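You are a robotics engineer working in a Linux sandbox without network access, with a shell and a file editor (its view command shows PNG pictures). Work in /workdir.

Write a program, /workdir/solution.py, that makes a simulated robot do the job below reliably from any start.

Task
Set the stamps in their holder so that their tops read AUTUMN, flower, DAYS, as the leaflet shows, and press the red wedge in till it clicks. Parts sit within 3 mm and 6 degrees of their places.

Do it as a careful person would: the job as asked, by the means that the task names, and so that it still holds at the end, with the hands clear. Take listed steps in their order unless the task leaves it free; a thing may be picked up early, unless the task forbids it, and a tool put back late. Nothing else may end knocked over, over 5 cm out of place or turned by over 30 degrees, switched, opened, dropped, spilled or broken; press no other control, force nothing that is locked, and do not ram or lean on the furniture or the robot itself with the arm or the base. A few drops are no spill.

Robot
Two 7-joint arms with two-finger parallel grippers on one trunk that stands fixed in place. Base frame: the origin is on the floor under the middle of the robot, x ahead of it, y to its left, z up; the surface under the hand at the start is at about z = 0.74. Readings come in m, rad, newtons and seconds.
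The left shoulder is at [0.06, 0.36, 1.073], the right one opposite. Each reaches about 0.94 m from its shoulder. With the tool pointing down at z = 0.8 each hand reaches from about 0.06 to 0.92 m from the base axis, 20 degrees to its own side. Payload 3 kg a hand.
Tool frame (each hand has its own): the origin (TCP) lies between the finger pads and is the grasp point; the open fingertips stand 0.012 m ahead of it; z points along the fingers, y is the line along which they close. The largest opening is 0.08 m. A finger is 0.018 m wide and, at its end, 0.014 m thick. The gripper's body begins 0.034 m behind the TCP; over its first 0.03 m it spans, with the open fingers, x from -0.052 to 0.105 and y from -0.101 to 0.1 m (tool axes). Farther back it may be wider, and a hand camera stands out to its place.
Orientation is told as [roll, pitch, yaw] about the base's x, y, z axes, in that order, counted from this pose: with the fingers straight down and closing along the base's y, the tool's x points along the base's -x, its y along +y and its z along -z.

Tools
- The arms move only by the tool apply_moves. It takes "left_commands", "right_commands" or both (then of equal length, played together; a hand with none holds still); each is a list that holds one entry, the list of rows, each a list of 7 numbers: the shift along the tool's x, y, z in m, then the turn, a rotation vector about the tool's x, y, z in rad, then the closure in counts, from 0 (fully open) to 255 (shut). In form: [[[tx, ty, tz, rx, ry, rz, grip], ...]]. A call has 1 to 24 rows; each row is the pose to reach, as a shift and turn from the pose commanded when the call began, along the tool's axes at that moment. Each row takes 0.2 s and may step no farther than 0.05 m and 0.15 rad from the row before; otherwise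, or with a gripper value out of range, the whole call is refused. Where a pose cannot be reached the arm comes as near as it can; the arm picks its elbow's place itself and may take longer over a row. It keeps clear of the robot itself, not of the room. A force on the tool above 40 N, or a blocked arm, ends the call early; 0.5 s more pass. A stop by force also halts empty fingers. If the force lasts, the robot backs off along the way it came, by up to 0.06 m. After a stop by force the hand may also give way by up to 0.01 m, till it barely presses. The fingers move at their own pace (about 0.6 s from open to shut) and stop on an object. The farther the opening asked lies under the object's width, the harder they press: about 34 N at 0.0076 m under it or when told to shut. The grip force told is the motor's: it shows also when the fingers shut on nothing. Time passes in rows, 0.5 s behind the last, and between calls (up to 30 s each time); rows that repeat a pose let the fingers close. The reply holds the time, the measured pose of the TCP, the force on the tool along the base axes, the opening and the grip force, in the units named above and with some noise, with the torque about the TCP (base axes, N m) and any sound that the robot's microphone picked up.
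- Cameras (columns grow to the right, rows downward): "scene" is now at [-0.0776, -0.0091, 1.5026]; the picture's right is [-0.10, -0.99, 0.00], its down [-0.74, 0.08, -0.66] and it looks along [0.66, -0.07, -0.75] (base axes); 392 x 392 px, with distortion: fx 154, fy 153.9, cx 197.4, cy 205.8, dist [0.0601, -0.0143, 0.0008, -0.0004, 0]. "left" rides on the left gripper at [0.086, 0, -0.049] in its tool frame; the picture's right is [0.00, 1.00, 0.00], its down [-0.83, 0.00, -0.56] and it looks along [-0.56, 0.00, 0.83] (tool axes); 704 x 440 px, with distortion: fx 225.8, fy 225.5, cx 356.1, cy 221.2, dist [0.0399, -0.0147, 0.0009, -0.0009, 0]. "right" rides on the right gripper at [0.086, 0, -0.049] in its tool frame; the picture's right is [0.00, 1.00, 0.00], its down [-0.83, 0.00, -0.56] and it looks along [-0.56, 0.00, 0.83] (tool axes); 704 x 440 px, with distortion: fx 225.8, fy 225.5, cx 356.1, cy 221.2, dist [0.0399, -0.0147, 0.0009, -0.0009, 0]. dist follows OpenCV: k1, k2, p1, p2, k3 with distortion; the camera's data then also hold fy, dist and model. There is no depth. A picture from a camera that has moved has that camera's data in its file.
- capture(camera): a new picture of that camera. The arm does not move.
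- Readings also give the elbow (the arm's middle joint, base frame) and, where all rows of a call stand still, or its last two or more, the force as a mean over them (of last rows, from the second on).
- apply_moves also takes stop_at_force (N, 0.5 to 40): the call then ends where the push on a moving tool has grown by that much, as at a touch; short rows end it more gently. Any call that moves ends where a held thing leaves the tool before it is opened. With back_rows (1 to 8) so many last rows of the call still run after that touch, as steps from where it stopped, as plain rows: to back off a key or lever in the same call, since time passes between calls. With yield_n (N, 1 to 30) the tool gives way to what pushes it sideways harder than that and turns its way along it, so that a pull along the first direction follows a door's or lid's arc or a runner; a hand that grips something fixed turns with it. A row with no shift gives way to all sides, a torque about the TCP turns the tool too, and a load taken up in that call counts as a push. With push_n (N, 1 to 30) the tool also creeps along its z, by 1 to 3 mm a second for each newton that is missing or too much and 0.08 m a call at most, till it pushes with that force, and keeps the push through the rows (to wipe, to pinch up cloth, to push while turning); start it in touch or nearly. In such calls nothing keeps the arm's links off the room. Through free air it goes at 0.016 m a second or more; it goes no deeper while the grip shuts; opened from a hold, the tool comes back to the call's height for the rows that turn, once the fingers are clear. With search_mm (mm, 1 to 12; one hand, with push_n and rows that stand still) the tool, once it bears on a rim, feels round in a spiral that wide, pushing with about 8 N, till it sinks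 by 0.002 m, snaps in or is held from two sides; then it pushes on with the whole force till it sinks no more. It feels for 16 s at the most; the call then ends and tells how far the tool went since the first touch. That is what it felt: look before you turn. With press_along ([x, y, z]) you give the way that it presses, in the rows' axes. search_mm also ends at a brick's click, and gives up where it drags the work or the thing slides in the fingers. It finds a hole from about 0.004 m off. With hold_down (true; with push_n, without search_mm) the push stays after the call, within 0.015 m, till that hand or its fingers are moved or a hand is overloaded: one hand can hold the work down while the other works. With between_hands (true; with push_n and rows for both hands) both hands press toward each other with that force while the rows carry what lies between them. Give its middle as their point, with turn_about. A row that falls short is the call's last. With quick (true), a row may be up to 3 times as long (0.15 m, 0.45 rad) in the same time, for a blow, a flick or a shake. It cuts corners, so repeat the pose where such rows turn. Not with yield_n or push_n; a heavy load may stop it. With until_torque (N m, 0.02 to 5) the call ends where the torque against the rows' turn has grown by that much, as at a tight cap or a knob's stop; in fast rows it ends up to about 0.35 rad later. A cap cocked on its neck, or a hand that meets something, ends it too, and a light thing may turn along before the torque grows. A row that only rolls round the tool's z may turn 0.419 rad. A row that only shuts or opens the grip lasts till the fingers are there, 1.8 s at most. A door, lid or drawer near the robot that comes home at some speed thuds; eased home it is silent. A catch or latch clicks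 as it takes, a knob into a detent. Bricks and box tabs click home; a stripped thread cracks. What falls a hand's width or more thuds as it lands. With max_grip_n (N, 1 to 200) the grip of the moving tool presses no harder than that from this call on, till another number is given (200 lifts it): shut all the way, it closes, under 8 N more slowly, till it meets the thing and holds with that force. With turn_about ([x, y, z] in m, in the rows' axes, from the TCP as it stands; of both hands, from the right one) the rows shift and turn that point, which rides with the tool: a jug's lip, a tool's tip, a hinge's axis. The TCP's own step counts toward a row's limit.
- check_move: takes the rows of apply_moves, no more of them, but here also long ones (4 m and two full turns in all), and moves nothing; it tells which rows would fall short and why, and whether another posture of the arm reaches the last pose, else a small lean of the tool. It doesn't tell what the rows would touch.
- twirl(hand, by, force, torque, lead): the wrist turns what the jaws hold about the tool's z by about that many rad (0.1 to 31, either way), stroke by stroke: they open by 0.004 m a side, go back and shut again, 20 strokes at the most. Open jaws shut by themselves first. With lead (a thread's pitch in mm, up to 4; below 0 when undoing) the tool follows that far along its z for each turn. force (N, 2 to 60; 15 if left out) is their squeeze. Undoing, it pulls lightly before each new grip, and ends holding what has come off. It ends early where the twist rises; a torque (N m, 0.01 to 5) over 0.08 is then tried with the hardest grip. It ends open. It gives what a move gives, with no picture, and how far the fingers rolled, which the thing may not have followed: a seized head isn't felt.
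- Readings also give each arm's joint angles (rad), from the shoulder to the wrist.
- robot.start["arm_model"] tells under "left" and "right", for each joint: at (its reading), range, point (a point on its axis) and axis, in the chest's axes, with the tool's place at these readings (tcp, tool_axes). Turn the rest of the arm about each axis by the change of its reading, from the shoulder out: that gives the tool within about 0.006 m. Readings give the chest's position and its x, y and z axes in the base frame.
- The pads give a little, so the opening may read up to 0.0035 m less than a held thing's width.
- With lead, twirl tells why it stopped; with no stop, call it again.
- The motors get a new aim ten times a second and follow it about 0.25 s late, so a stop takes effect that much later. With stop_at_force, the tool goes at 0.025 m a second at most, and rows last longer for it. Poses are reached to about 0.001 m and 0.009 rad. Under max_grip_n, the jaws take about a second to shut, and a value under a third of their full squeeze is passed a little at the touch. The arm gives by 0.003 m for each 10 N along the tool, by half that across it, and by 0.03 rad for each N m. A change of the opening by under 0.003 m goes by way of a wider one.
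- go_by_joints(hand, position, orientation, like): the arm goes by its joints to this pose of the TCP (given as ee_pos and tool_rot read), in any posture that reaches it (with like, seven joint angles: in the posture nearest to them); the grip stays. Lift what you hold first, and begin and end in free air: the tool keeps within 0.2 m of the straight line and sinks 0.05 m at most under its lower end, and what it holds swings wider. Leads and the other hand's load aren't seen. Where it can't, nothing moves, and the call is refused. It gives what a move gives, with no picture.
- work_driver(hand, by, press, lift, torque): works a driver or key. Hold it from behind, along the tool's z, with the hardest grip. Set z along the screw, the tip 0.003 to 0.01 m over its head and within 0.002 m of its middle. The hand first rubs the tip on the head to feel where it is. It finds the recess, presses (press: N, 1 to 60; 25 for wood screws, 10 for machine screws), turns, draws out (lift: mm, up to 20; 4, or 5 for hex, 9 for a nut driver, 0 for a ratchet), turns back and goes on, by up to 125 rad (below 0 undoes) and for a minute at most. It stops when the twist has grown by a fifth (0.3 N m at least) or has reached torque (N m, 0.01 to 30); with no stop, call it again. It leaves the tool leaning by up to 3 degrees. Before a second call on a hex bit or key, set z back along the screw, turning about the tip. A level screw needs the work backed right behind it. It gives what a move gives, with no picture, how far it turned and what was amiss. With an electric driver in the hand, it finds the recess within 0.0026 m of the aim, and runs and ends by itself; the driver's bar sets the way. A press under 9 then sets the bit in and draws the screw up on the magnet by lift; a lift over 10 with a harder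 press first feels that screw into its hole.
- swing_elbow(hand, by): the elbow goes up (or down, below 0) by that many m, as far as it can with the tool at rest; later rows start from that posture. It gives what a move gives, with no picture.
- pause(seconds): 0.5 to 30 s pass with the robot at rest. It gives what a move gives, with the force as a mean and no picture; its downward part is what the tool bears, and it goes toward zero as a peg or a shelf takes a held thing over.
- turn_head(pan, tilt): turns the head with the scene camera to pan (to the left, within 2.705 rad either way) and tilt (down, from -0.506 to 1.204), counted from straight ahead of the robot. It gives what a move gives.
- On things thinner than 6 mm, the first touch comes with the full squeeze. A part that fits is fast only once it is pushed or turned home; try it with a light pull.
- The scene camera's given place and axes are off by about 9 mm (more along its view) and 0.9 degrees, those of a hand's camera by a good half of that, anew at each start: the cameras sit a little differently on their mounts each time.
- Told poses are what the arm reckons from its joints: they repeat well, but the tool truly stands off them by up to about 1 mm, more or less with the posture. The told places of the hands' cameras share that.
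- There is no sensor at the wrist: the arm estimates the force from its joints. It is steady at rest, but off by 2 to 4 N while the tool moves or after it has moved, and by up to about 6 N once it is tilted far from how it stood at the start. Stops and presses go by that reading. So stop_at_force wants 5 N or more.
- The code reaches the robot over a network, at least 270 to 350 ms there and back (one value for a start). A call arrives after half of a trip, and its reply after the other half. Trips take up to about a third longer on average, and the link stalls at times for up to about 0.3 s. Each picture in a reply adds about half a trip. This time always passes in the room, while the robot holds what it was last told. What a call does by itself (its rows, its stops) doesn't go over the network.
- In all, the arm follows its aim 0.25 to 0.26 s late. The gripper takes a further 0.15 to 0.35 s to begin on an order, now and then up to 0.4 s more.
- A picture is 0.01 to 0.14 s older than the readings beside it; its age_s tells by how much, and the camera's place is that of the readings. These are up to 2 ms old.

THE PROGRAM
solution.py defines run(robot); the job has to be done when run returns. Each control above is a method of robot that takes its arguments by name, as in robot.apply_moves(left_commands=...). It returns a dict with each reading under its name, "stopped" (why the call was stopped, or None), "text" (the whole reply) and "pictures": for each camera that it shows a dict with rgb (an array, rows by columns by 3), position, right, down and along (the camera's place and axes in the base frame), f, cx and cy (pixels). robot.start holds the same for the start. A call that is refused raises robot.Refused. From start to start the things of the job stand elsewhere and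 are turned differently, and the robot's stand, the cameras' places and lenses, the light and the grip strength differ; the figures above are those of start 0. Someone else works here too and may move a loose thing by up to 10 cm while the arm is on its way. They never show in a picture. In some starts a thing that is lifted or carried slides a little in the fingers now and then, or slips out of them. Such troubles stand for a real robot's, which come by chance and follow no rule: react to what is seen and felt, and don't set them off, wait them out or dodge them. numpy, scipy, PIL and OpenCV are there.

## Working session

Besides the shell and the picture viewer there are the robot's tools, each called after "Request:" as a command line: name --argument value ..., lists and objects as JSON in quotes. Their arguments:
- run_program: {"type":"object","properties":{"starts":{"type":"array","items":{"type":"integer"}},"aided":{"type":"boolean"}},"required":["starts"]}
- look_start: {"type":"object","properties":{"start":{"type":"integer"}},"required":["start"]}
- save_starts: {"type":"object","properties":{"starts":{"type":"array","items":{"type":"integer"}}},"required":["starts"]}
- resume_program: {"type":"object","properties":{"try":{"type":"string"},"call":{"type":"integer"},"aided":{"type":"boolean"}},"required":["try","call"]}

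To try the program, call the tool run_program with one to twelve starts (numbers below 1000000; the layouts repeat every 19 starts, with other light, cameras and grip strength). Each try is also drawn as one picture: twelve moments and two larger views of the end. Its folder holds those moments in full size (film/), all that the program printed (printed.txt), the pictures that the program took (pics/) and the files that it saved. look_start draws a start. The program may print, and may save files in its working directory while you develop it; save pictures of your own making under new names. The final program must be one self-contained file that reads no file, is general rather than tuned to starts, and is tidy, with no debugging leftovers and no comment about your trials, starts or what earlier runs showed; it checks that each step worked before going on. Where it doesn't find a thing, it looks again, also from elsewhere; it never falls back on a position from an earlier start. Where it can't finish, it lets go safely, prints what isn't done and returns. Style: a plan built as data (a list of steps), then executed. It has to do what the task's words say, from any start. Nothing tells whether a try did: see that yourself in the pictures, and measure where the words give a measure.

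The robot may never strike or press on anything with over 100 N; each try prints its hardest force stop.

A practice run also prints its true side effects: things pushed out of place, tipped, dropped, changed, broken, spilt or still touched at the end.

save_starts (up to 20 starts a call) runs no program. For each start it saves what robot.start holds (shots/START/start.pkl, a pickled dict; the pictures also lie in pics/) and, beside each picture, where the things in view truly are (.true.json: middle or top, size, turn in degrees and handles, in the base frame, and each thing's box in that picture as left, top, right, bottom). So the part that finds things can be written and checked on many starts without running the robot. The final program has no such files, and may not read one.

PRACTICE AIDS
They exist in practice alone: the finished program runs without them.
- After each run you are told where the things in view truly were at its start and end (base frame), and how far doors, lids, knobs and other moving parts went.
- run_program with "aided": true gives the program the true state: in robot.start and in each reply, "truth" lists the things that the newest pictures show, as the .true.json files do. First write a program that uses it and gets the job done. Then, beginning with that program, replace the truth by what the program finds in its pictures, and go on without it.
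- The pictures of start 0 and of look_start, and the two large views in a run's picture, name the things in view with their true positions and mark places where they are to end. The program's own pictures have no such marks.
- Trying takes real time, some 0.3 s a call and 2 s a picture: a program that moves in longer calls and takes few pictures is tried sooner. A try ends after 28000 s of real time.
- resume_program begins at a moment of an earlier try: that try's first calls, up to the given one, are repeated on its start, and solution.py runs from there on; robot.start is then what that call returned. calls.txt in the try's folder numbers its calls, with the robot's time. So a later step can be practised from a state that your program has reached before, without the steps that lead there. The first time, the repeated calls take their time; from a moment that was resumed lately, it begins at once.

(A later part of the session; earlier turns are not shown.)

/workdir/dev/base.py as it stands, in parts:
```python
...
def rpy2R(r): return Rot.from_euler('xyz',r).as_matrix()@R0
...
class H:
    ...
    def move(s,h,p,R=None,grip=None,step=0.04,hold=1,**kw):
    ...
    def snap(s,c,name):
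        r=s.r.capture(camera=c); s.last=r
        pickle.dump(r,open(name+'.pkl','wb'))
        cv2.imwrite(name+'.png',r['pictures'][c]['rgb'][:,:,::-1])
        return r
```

Request:
run_program --starts '[0]' --aided true

```text
start 0: the program ran to its end; ended at 20 s after 17 calls; force stops 0; side effects: none; picture: runs/003_start0/film.png
truly, at the start (base frame, m): letter a stamp middle [0.78, 0.281, 0.776], turned 69.0 degrees; letter a stamp middle [0.565, 0.006, 0.776], turned 122.0 degrees; letter d stamp middle [0.468, -0.113, 0.749], turned 81.0 degrees; letter m stamp middle [0.771, 0.242, 0.776], turned 151.0 degrees; letter n stamp middle [0.826, -0.112, 0.776], turned 147.0 degrees; letter s stamp middle [0.785, -0.232, 0.776], turned -163.0 degrees; letter t stamp middle [0.612, -0.09, 0.776], turned -39.0 degrees; letter u stamp middle [0.844, -0.043, 0.776], turned 74.0 degrees; letter u stamp middle [0.785, -0.286, 0.776], turned -60.0 degrees; letter y stamp middle [0.818, -0.19, 0.776], turned 89.0 degrees; flower stamp middle [0.745, -0.389, 0.749], turned 80.0 degrees; locking wedge middle [0.663, -0.075, 0.776], turned -121.0 degrees; letter r stamp middle [0.69, -0.17, 0.776], turned -81.0 degrees; letter e stamp middle [0.635, 0.24, 0.776], turned -98.0 degrees; stamp project board middle [0.68, -0.02, 0.755], turned -90.0 degrees; stamp holder middle [0.755, -0.02, 0.768], turned -90.0 degrees
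truly, at the end (base frame, m): letter a stamp middle [0.78, 0.281, 0.776], turned 69.0 degrees; letter a stamp middle [0.565, 0.006, 0.776], turned 122.0 degrees; letter d stamp middle [0.468, -0.113, 0.749], turned 81.0 degrees; letter m stamp middle [0.771, 0.242, 0.776], turned 151.0 degrees; letter n stamp middle [0.826, -0.112, 0.776], turned 147.0 degrees; letter s stamp middle [0.785, -0.232, 0.776], turned -163.0 degrees; letter t stamp middle [0.612, -0.09, 0.776], turned -39.0 degrees; letter u stamp middle [0.844, -0.043, 0.776], turned 74.0 degrees; letter u stamp middle [0.785, -0.286, 0.776], turned -60.0 degrees; letter y stamp middle [0.818, -0.19, 0.776], turned 89.0 degrees; flower stamp middle [0.745, -0.389, 0.749], turned 80.0 degrees; locking wedge middle [0.663, -0.075, 0.776], turned -121.0 degrees; letter r stamp middle [0.69, -0.17, 0.776], turned -81.0 degrees; stamp project board middle [0.68, -0.02, 0.755], turned -90.0 degrees; stamp holder middle [0.755, -0.02, 0.768], turned -90.0 degrees; letter o stamp middle [0.58, 0.13, 0.776], turned -104.0 degrees
.0], [0.0001, 1.0, 0.0], [0.0, 0.0, 1.0]]
head pan, tilt: [-0.105, 0.846]
clock: 13.6
left_ee_pos: [0.6279, 0.2562, 1.0996]
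left_tool_rot: [0.0, 0.0, 0.0]
left_ft_force: [2.0, -1.8, -0.3]
left_wrist_torque: [0.2, 0.18, 0.18]
left_width: 0.0801
left_grasp_force: 0.1
left_joint angles: [0.122, 0.068, 0.059, 1.908, -0.003, 1.164, 0.183]
left_elbow: [0.1619, 0.342, 1.3829]
right_ee_pos: [0.7493, 0.0505, 0.8303]
right_tool_rot: [0.0, -0.005, 0.0]
right_ft_force: [-1.0, 0.7, 0.8]
right_wrist_torque: [-0.07, -0.06, -0.05]
right_width: 0.0801
right_grasp_force: 0.1
right_joint angles: [0.461, 1.246, 0.192, 0.696, -0.197, 1.206, 0.592]
right_elbow: [0.345, -0.2011, 1.0968]
right joints allow a turn about the tool's z of: [1.571, -4.363]
chest position: [0.0, -0.0001, 1.073]
chest axes: [[1.0, 0.0001, 0.0], [-0.0001, 1.0, 0.0], [0.0, 0.0, 1.0]]
head pan, tilt: [-0.105, 0.846]
clock: 16.7
left_ee_pos: [0.6283, 0.2557, 1.0994]
left_tool_rot: [0.0, 0.0, 0.0]
left_ft_force: [2.1, -0.9, -0.7]
left_wrist_torque: [0.1, 0.39, -0.24]
left_width: 0.0801
left_grasp_force: 0.0
left_joint angles: [0.122, 0.07, 0.059, 1.908, -0.003, 1.164, 0.183]
left_elbow: [0.163, 0.342, 1.3819]
right_ee_pos: [0.73, -0.2196, 0.84]
right_tool_rot: [0.002, 0.002, 0.0]
right_ft_force: [-1.2, 0.7, 1.2]
right_wrist_torque: [-0.02, -0.08, -0.03]
right_width: 0.0801
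right_grasp_force: 0.0
right_joint angles: [0.021, 0.717, 0.213, 1.651, -0.194, 0.796, 0.319]
right_elbow: [0.3279, -0.337, 1.2581]
right joints allow a turn about the tool's z of: [2.269, -4.363]
chest position: [0.0, -0.0001, 1.073]
chest axes: [[1.0, -0.0002, -0.0001], [0.0002, 1.0, -0.0001], [0.0001, 0.0001, 1.0]]
head pan, tilt: [-0.105, 0.846]
clock: 19.2
left_ee_pos: [0.6281, 0.2559, 1.0992]
left_tool_rot: [0.0, 0.0, 0.0]
left_ft_force: [1.3, -0.2, 0.7]
left_wrist_torque: [0.01, 0.06, -0.12]
left_width: 0.0801
left_grasp_force: 0.0
left_joint angles: [0.122, 0.07, 0.059, 1.908, -0.003, 1.164, 0.183]
left_elbow: [0.163, 0.342, 1.3819]
right_ee_pos: [0.6001, -0.0996, 0.9203]
right_tool_rot: [0.002, 0.495, 0.002]
right_ft_force: [-0.7, 0.2, 1.8]
right_wrist_torque: [0.06, -0.14, -0.05]
right_width: 0.0801
right_grasp_force: 0.1
right_joint angles: [0.115, 0.625, 0.342, 1.567, 0.009, 1.431, 0.436]
right_elbow: [0.3031, -0.304, 1.284]
right joints allow a turn about the tool's z of: [1.745, -4.538]
chest position: [0.0, -0.0001, 1.073]
chest axes: [[1.0, 0.0001, 0.0], [-0.0001, 1.0, 0.0], [0.0, 0.0, 1.0]]
head pan, tilt: [-0.105, 0.846]
```

```bash
cd /workdir; ls -R runs/003_start0 | head -70; cat runs/003_start0/calls.txt; grep -E "right_ee_pos|right_tool_rot|^\[" runs/003_start0/printed.txt; head -30 runs/003_start0/printed.txt
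```

```text
runs/003_start0:
a1.pkl
a1.png
a2.pkl
a2.png
a3.pkl
a3.png
a4.pkl
a4.png
a5.pkl
a5.png
a6.pkl
a6.png
a7.pkl
a7.png
a8.pkl
a8.png
a9.pkl
a9.png
calls.txt
film
film.png
pics
printed.txt
solution.py

runs/003_start0/film:
00_0s.png
01_0s.png
02_6s.png
03_6s.png
04_12s.png
05_12s.png
06_17s.png
07_17s.png
08_20s.png
09_20s.png
10_20s.png
11_20s.png

runs/003_start0/pics:
000_left.json
000_left.png
000_right.json
000_right.png
000_scene.json
000_scene.png
002_right.json
002_right.png
004_right.json
004_right.png
007_right.json
007_right.png
009_right.json
009_right.png
011_right.json
011_right.png
014_right.json
014_right.png
017_right.json
017_right.png
019_right.json
019_right.png
020_scene.json
020_scene.png
1 1.9 s apply_moves
2 2.2 s capture
3 4.0 s apply_moves
4 4.3 s capture
5 6.3 s apply_moves
6 6.6 s capture
7 9.0 s apply_moves
8 9.3 s capture
9 11.2 s apply_moves
10 11.6 s capture
11 13.6 s apply_moves
12 13.9 s capture
13 16.7 s apply_moves
14 17.0 s capture
15 19.2 s apply_moves
16 19.5 s capture
17 20.0 s capture
right_ee_pos: [0.7, -0.0195, 1.0007]
right_tool_rot: [0.002, -0.597, 0.0]
[]
right_ee_pos: [0.8003, -0.0502, 0.9506]
right_tool_rot: [0.002, -0.597, 0.0]
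right_ee_pos: [0.7998, -0.1501, 0.9503]
right_tool_rot: [0.002, -0.599, 0.0]
right_ee_pos: [0.7499, -0.0198, 0.8711]
right_tool_rot: [0.0, -0.005, 0.0]
right_ee_pos: [0.7504, -0.0999, 0.8309]
right_tool_rot: [0.002, -0.005, 0.0]
right_ee_pos: [0.7493, 0.0505, 0.8303]
right_tool_rot: [0.0, -0.005, 0.0]
right_ee_pos: [0.73, -0.2196, 0.84]
right_tool_rot: [0.002, 0.002, 0.0]
right_ee_pos: [0.6001, -0.0996, 0.9203]
right_tool_rot: [0.002, 0.495, 0.002]
clock: 1.9
left_ee_pos: [0.6281, 0.256, 1.0998]
left_tool_rot: [0.0, 0.0, 0.0]
left_ft_force: [0.5, -2.2, -0.4]
left_wrist_torque: [0.35, -0.04, -0.1]
left_width: 0.0801
left_grasp_force: 0.0
left_joint angles: [0.122, 0.07, 0.059, 1.908, -0.003, 1.166, 0.183]
left_elbow: [0.163, 0.342, 1.3831]
right_ee_pos: [0.7, -0.0195, 1.0007]
right_tool_rot: [0.002, -0.597, 0.0]
right_ft_force: [-1.1, 0.6, 3.6]
right_wrist_torque: [-0.04, 0.2, 0.0]
right_width: 0.0801
right_grasp_force: 0.2
right_joint angles: [0.567, 0.424, -0.08, 1.84, -0.63, 0.417, 1.025]
right_elbow: [0.2359, -0.2549, 1.3272]
right joints allow a turn about the tool's z of: [2.094, -4.887]
chest position: [0.0, -0.0001, 1.073]
chest axes: [[1.0, 0.0001, 0.0], [-0.0001, 1.0, 0.0], [0.0, 0.0, 1.0]]
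head pan, tilt: [-0.105, 0.846]
[]
clock: 4.0
left_ee_pos: [0.6283, 0.2559, 1.0997]
left_tool_rot: [0.0, 0.0, 0.0]
left_ft_force: [1.6, -2.1, 0.3]
left_wrist_torque: [0.29, -0.05, -0.11]
left_width: 0.0801
left_grasp_force: 0.2
left_joint angles: [0.122, 0.07, 0.059, 1.908, -0.003, 1.166, 0.183]
```

View /workdir/runs/003_start0/film.png

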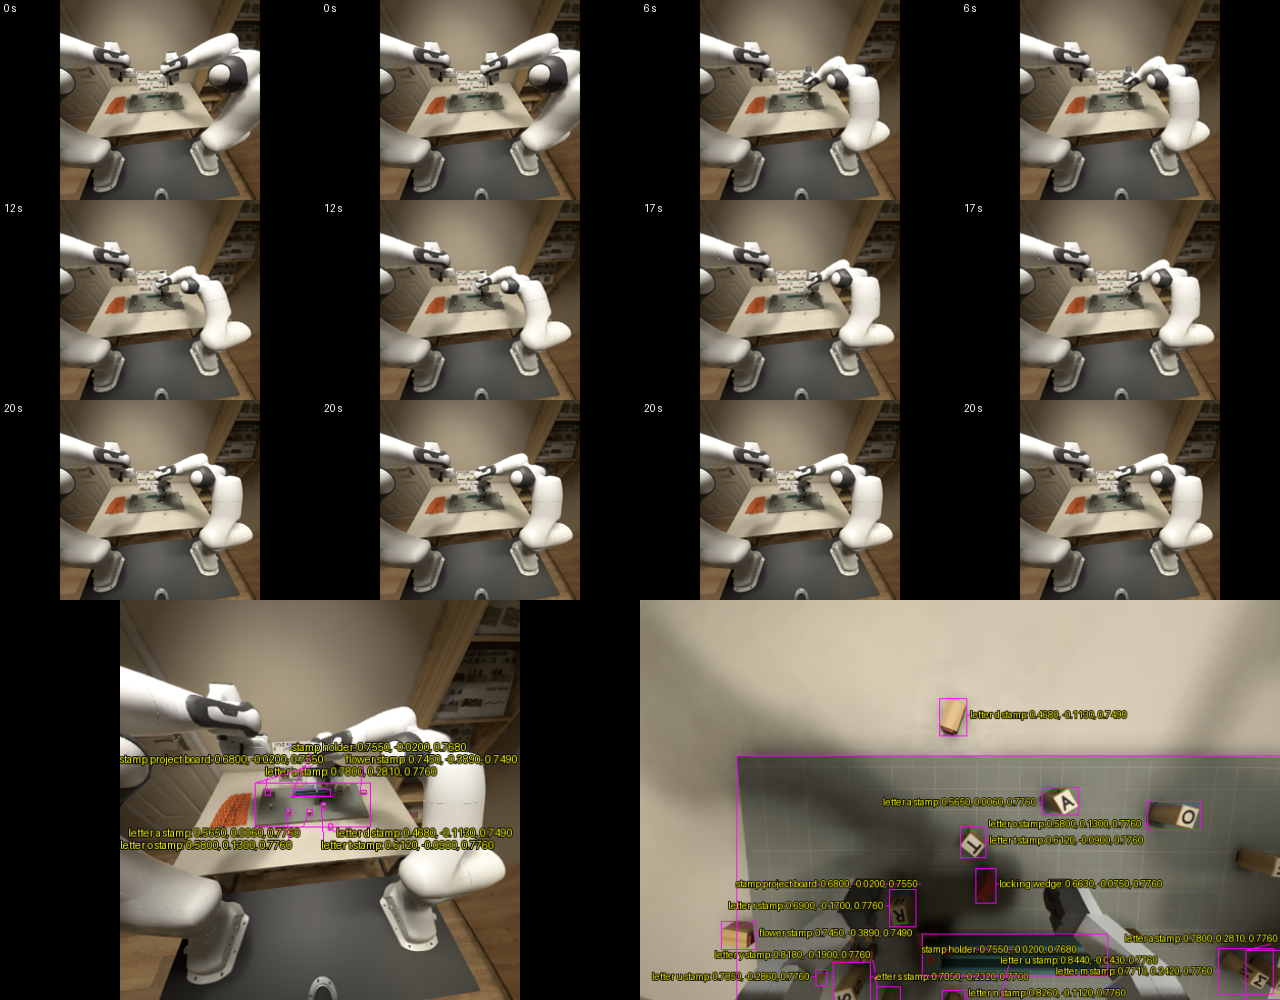

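```bash
cd /workdir; mkdir -p v; cat > dev/mont.py <<'E'
import sys,cv2,numpy as np
# mont.py out scale cols files...  (rotated 180)
out=sys.argv[1]; sc=float(sys.argv[2]); cols=int(sys.argv[3])
ims=[cv2.resize(cv2.imread(f)[::-1,::-1],None,fx=sc,fy=sc,interpolation=cv2.INTER_CUBIC) for f in sys.argv[4:]]
while len(ims)%cols: ims.append(np.zeros_like(ims[0]))
cv2.imwrite(out,np.vstack([np.hstack(ims[i:i+cols]) for i in range(0,len(ims),cols)]))
E
R=runs/003_start0; python3 dev/mont.py v/m1.png 2 1 $R/a2.png $R/a3.png;  python3 dev/mont.py v/m2.png 1.3 2 $R/a4.png $R/a5.png $R/a6.png $R/a7.png
```

```text
(no output)
```

View /workdir/v/m1.png

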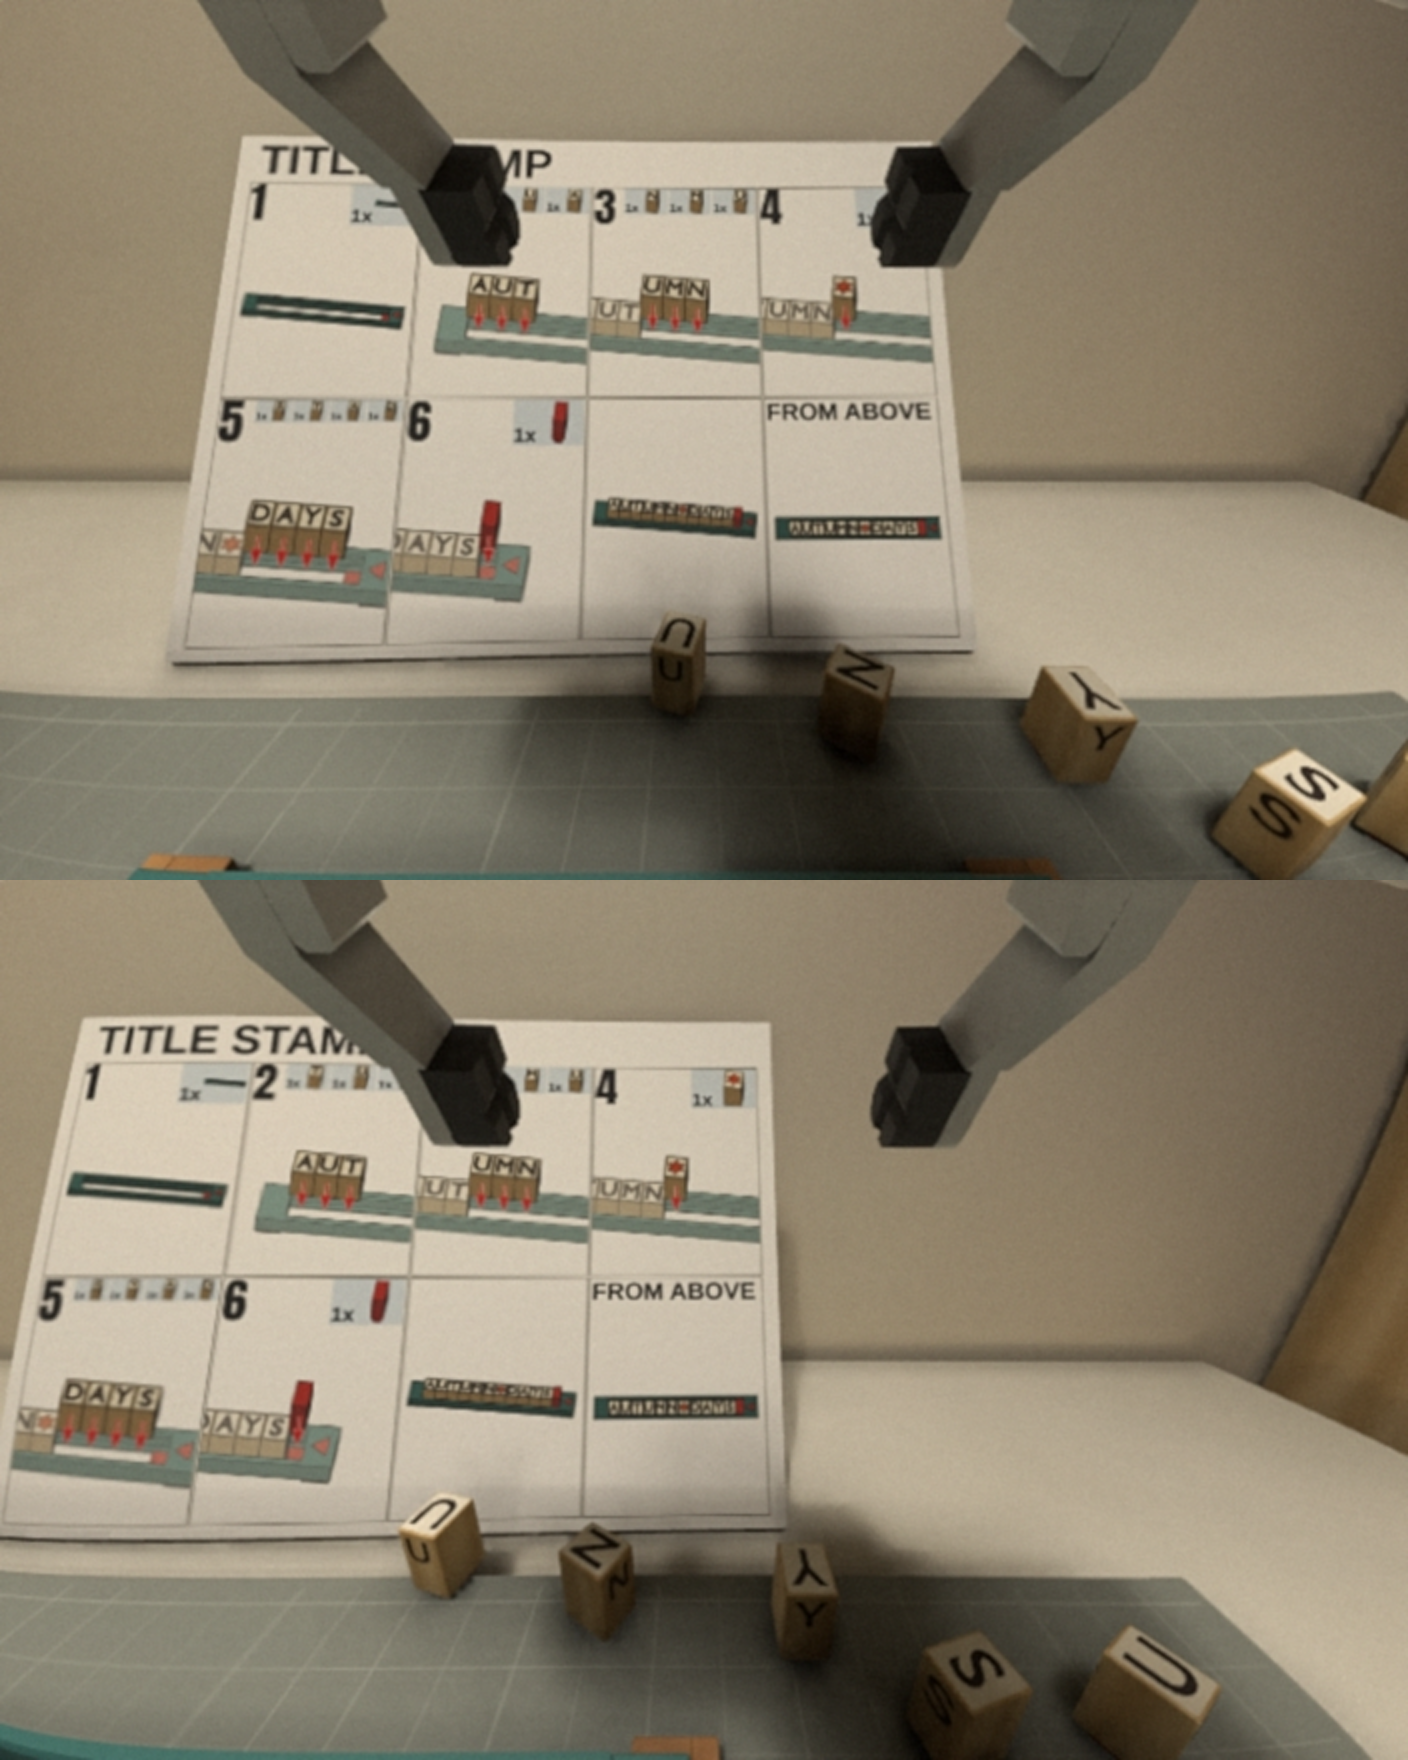

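View /workdir/v/m2.png

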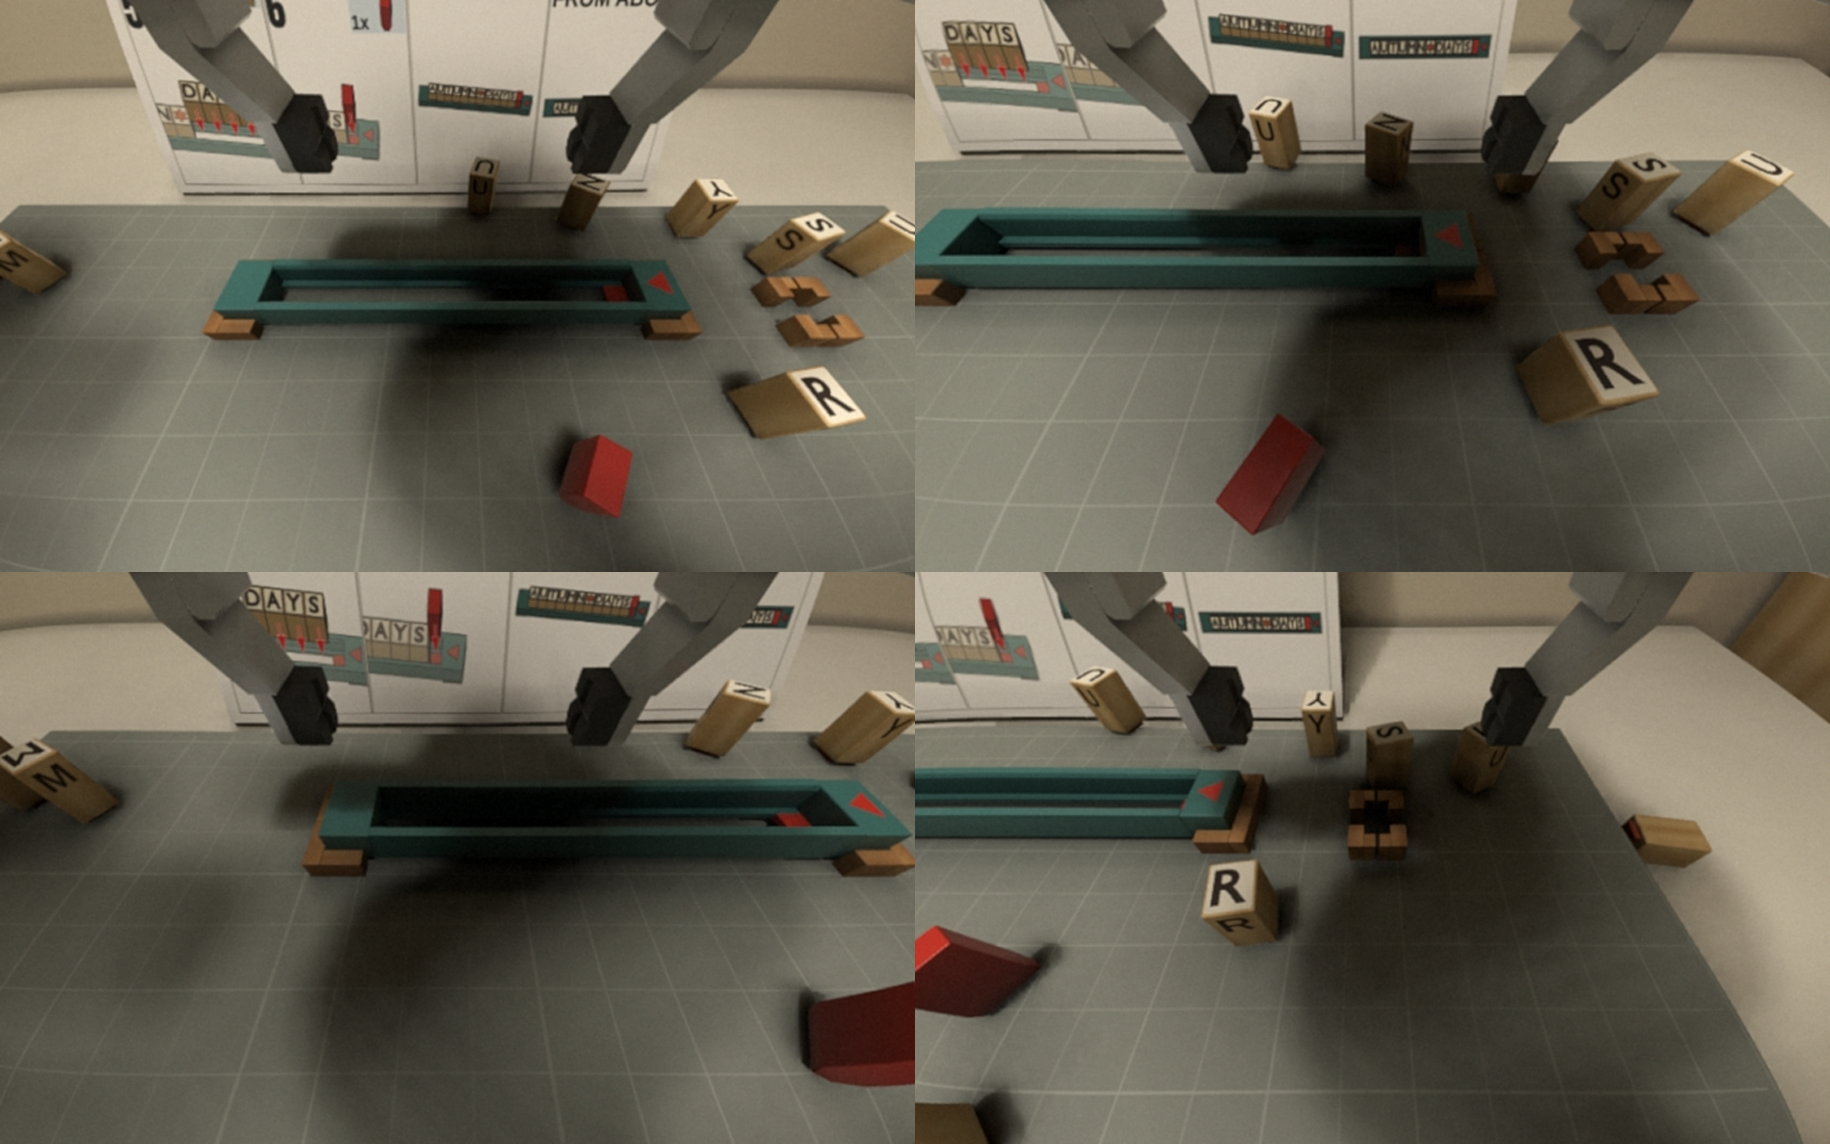

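```bash
cd /workdir; cat dev/base.py > solution.py; cat >> solution.py <<'E'
def run(robot):
    h=H(robot)
    # gripper seen by the other hand
    h.move('right',[0.55,-0.10,1.0],rpy2R([0,0,0]))
    h.move('left',[0.55,0.12,1.0],rpy2R([0,0,0]))
    h.snap('left','g0')
    h.move('left',[0.55,0.10,1.0],rpy2R([0,-0.6,-np.pi/2]))
    h.snap('left','g1')
    h.move('right',[0.55,-0.10,1.0],rpy2R([0,0,-np.pi/2]),grip=185,hold=2)
    h.snap('left','g2'); h.snap('right','g3')
    h.move('right',[0.55,-0.10,1.0],rpy2R([0,0,0]),grip=255,hold=2)
    h.snap('left','g4'); h.snap('right','g5')
    h.move('left',[0.5,0.4,1.0],rpy2R([0,0,0]))
    h.move('right',[0.70,-0.10,0.90],rpy2R([0,0,0]),grip=0)
    # holder from above
    for i,(p,yaw) in enumerate([([0.755,-0.05,0.83],np.pi/2),([0.755,-0.02,0.815],np.pi/2),([0.72,-0.13,0.815],np.pi/2),([0.72,-0.21,0.815],-np.pi/2),([0.72,-0.10,0.815],-np.pi/2),([0.72,0.0,0.815],-np.pi/2),([0.70,-0.02,0.815],-np.pi/2),([0.66,-0.22,0.815],-np.pi/2),([0.62,-0.075,0.815],0),([0.66,-0.02,0.815],0)]):
        r=h.move('right',p,rpy2R([0,0,yaw])); print(i,r['right_ee_pos'],r['right_tool_rot'],r['right_joint angles'])
        h.snap('right',f'h{i}')
    h.move('right',[0.6,-0.3,0.95],rpy2R([0,0,0]))
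    r=robot.check_move(right_commands=[[[-0.3,0.2,0.1,0,0,0,0]]]); print(r)
E
```

```text
(no output)
```

Request:
run_program --starts '[0]' --aided true

```text
start 0: the program ran to its end; ended at 55 s after 36 calls; force stops 0; side effects: none; picture: runs/004_start0/film.png
truly, at the start (base frame, m): letter a stamp middle [0.78, 0.281, 0.776], turned 69.0 degrees; letter a stamp middle [0.565, 0.006, 0.776], turned 122.0 degrees; letter d stamp middle [0.468, -0.113, 0.749], turned 81.0 degrees; letter m stamp middle [0.771, 0.242, 0.776], turned 151.0 degrees; letter n stamp middle [0.826, -0.112, 0.776], turned 147.0 degrees; letter s stamp middle [0.785, -0.232, 0.776], turned -163.0 degrees; letter t stamp middle [0.612, -0.09, 0.776], turned -39.0 degrees; letter u stamp middle [0.844, -0.043, 0.776], turned 74.0 degrees; letter u stamp middle [0.785, -0.286, 0.776], turned -60.0 degrees; letter y stamp middle [0.818, -0.19, 0.776], turned 89.0 degrees; flower stamp middle [0.745, -0.389, 0.749], turned 80.0 degrees; locking wedge middle [0.663, -0.075, 0.776], turned -121.0 degrees; letter r stamp middle [0.69, -0.17, 0.776], turned -81.0 degrees; letter e stamp middle [0.635, 0.24, 0.776], turned -98.0 degrees; stamp project board middle [0.68, -0.02, 0.755], turned -90.0 degrees; stamp holder middle [0.755, -0.02, 0.768], turned -90.0 degrees
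truly, at the end (base frame, m): letter a stamp middle [0.78, 0.281, 0.776], turned 69.0 degrees; letter a stamp middle [0.565, 0.006, 0.776], turned 122.0 degrees; letter d stamp middle [0.468, -0.113, 0.749], turned 81.0 degrees; letter m stamp middle [0.771, 0.242, 0.776], turned 151.0 degrees; letter n stamp middle [0.826, -0.112, 0.776], turned 147.0 degrees; letter s stamp middle [0.785, -0.232, 0.776], turned -163.0 degrees; letter t stamp middle [0.612, -0.09, 0.776], turned -39.0 degrees; letter u stamp middle [0.844, -0.043, 0.776], turned 74.0 degrees; letter u stamp middle [0.785, -0.286, 0.776], turned -60.0 degrees; letter y stamp middle [0.818, -0.19, 0.776], turned 89.0 degrees; flower stamp middle [0.745, -0.389, 0.749], turned 80.0 degrees; locking wedge middle [0.663, -0.075, 0.776], turned -121.0 degrees; letter r stamp middle [0.69, -0.17, 0.776], turned -81.0 degrees; letter e stamp middle [0.635, 0.24, 0.776], turned -98.0 degrees; cloth middle [0.674, 0.483, 0.746], its own corners [[0.536, 0.585, 0.743], [0.535, 0.378, 0.745], [0.825, 0.403, 0.741], [0.812, 0.541, 0.741]], 59% lying open; stamp project board middle [0.68, -0.02, 0.755], turned -90.0 degrees
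mp', 'centre': [0.78, 0.281, 0.776], 'size': [0.018, 0.022, 0.036], 'yaw': 69.0, 'tilt': 0, 'foot_top_z': [0.758, 0.794]}, {'name': 'letter a stamp', 'centre': [0.565, 0.006, 0.776], 'size': [0.018, 0.022, 0.036], 'yaw': 122.0, 'tilt': 0, 'foot_top_z': [0.758, 0.794]}, {'name': 'letter d stamp', 'centre': [0.468, -0.113, 0.749], 'size': [0.018, 0.022, 0.036], 'yaw': 81.0, 'tilt': 90, 'foot_top_z': [0.74, 0.758]}, {'name': 'letter m stamp', 'centre': [0.771, 0.242, 0.776], 'size': [0.018, 0.022, 0.036], 'yaw': 151.0, 'tilt': 0, 'foot_top_z': [0.758, 0.794]}, {'name': 'letter n stamp', 'centre': [0.826, -0.112, 0.776], 'size': [0.018, 0.022, 0.036], 'yaw': 147.0, 'tilt': 0, 'foot_top_z': [0.758, 0.794]}, {'name': 'letter s stamp', 'centre': [0.785, -0.232, 0.776], 'size': [0.018, 0.022, 0.036], 'yaw': -163.0, 'tilt': 0, 'foot_top_z': [0.758, 0.794]}, {'name': 'letter t stamp', 'centre': [0.612, -0.09, 0.776], 'size': [0.018, 0.022, 0.036], 'yaw': -39.0, 'tilt': 0, 'foot_top_z': [0.758, 0.794]}, {'name': 'letter u stamp', 'centre': [0.844, -0.043, 0.776], 'size': [0.018, 0.022, 0.036], 'yaw': 74.0, 'tilt': 0, 'foot_top_z': [0.758, 0.794]}, {'name': 'letter u stamp', 'centre': [0.785, -0.286, 0.776], 'size': [0.018, 0.022, 0.036], 'yaw': -60.0, 'tilt': 0, 'foot_top_z': [0.758, 0.794]}, {'name': 'letter y stamp', 'centre': [0.818, -0.19, 0.776], 'size': [0.018, 0.022, 0.036], 'yaw': 89.0, 'tilt': 0, 'foot_top_z': [0.758, 0.794]}, {'name': 'flower stamp', 'centre': [0.745, -0.389, 0.749], 'size': [0.018, 0.022, 0.036], 'yaw': 80.0, 'tilt': 90, 'foot_top_z': [0.74, 0.758]}, {'name': 'locking wedge', 'centre': [0.663, -0.075, 0.776], 'size': [0.012, 0.022, 0.036], 'yaw': -121.0, 'tilt': 0, 'foot_top_z': [0.758, 0.794]}, {'name': 'letter r stamp', 'centre': [0.69, -0.17, 0.776],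 'size': [0.018, 0.022, 0.036], 'yaw': -81.0, 'tilt': 0, 'foot_top_z': [0.758, 0.794]}, {'name': 'letter e stamp', 'centre': [0.635, 0.24, 0.776], 'size': [0.018, 0.022, 0.036], 'yaw': -98.0, 'tilt': 0, 'foot_top_z': [0.758, 0.794]}, {'name': 'cloth', 'centre': [0.674, 0.483, 0.746], 'corners': [[0.536, 0.585, 0.743], [0.535, 0.378, 0.745], [0.825, 0.403, 0.741], [0.812, 0.541, 0.741]], 'top_z': 0.771, 'own_corners': [[0.536, 0.585, 0.743], [0.535, 0.378, 0.745], [0.825, 0.403, 0.741], [0.812, 0.541, 0.741]], 'lies_open': 0.59}, {'name': 'stamp project board', 'centre': [0.68, -0.02, 0.755], 'size': [0.69, 0.33, 0.031], 'yaw': -90.0, 'tilt': 0, 'foot_top_z': [0.74, 0.771]}], 'pictures': {}}
```

```bash
cd /workdir; R=runs/004_start0; cut -c1-600 $R/printed.txt; python3 dev/mont.py v/m1.png 1.2 2 $R/g1.png $R/g2.png $R/g3.png $R/g4.png;  python3 dev/mont.py v/m2.png 1.2 2 $R/h1.png $R/h2.png $R/h3.png $R/h5.png $R/h7.png $R/h8.png
```

```text
0 [0.7545, -0.0501, 0.8302] [0.002, 0.0, 1.573] [0.197, 1.009, 0.342, 1.178, -0.342, 1.011, -1.002]
1 [0.7547, -0.0196, 0.8154] [0.002, 0.0, 1.573] [0.257, 1.094, 0.335, 1.054, -0.344, 1.044, -0.979]
2 [0.7199, -0.1299, 0.8156] [0.0, 0.0, 1.571] [0.051, 0.826, 0.34, 1.564, -0.346, 0.813, -1.042]
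3 [0.7201, -0.2096, 0.8152] [0.003, 0.003, -1.574] [0.452, 0.747, -0.257, 1.682, 0.264, 0.74, 1.641]
4 [0.7196, -0.0998, 0.8149] [0.0, 0.0, -1.573] [0.572, 0.838, -0.241, 1.513, 0.244, 0.82, 1.815]
5 [0.7197, 0.0006, 0.8153] [0.0, 0.0, -1.574] [0.654, 0.979, -0.223, 1.243, 0.229, 0.944, 1.967]
6 [0.7, -0.0201, 0.8155] [0.002, 0.002, -1.574] [0.665, 0.881, -0.229, 1.426, 0.234, 0.859, 1.939]
7 [0.66, -0.2199, 0.8152] [0.002, 0.002, -1.574] [0.494, 0.602, -0.267, 1.951, 0.264, 0.62, 1.63]
8 [0.6195, -0.0745, 0.8153] [0.0, -0.002, 0.004] [0.417, 0.609, 0.056, 1.908, -0.058, 0.625, 0.506]
9 [0.6601, -0.0199, 0.8155] [-0.002, 0.0, 0.002] [0.466, 0.763, 0.058, 1.621, -0.059, 0.759, 0.55]
{'stopped': None, 'text': 'right hand would fall short: row 1 (row 1: the arm is stretched; short by 0.078 m and 0.0 rad; no clear posture reaches the last pose from here)', 'right hand would fall short': 'row 1 (row 1: the arm is stretched; short by 0.078 m and 0.0 rad; no clear posture reaches the last pose from here)', 'truth': [{'name': 'letter a stamp', 'centre': [0.78, 0.281, 0.776], 'size': [0.018, 0.022, 0.036], 'yaw': 69.0, 'tilt': 0, 'foot_top_z': [0.758, 0.794]}, {'name': 'letter a stamp', 'centre': [0.565, 0.006, 0.776], 'size': [0.018, 0.022, 0.036], 'yaw': 122.0, 'tilt': 0, 'foot
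```

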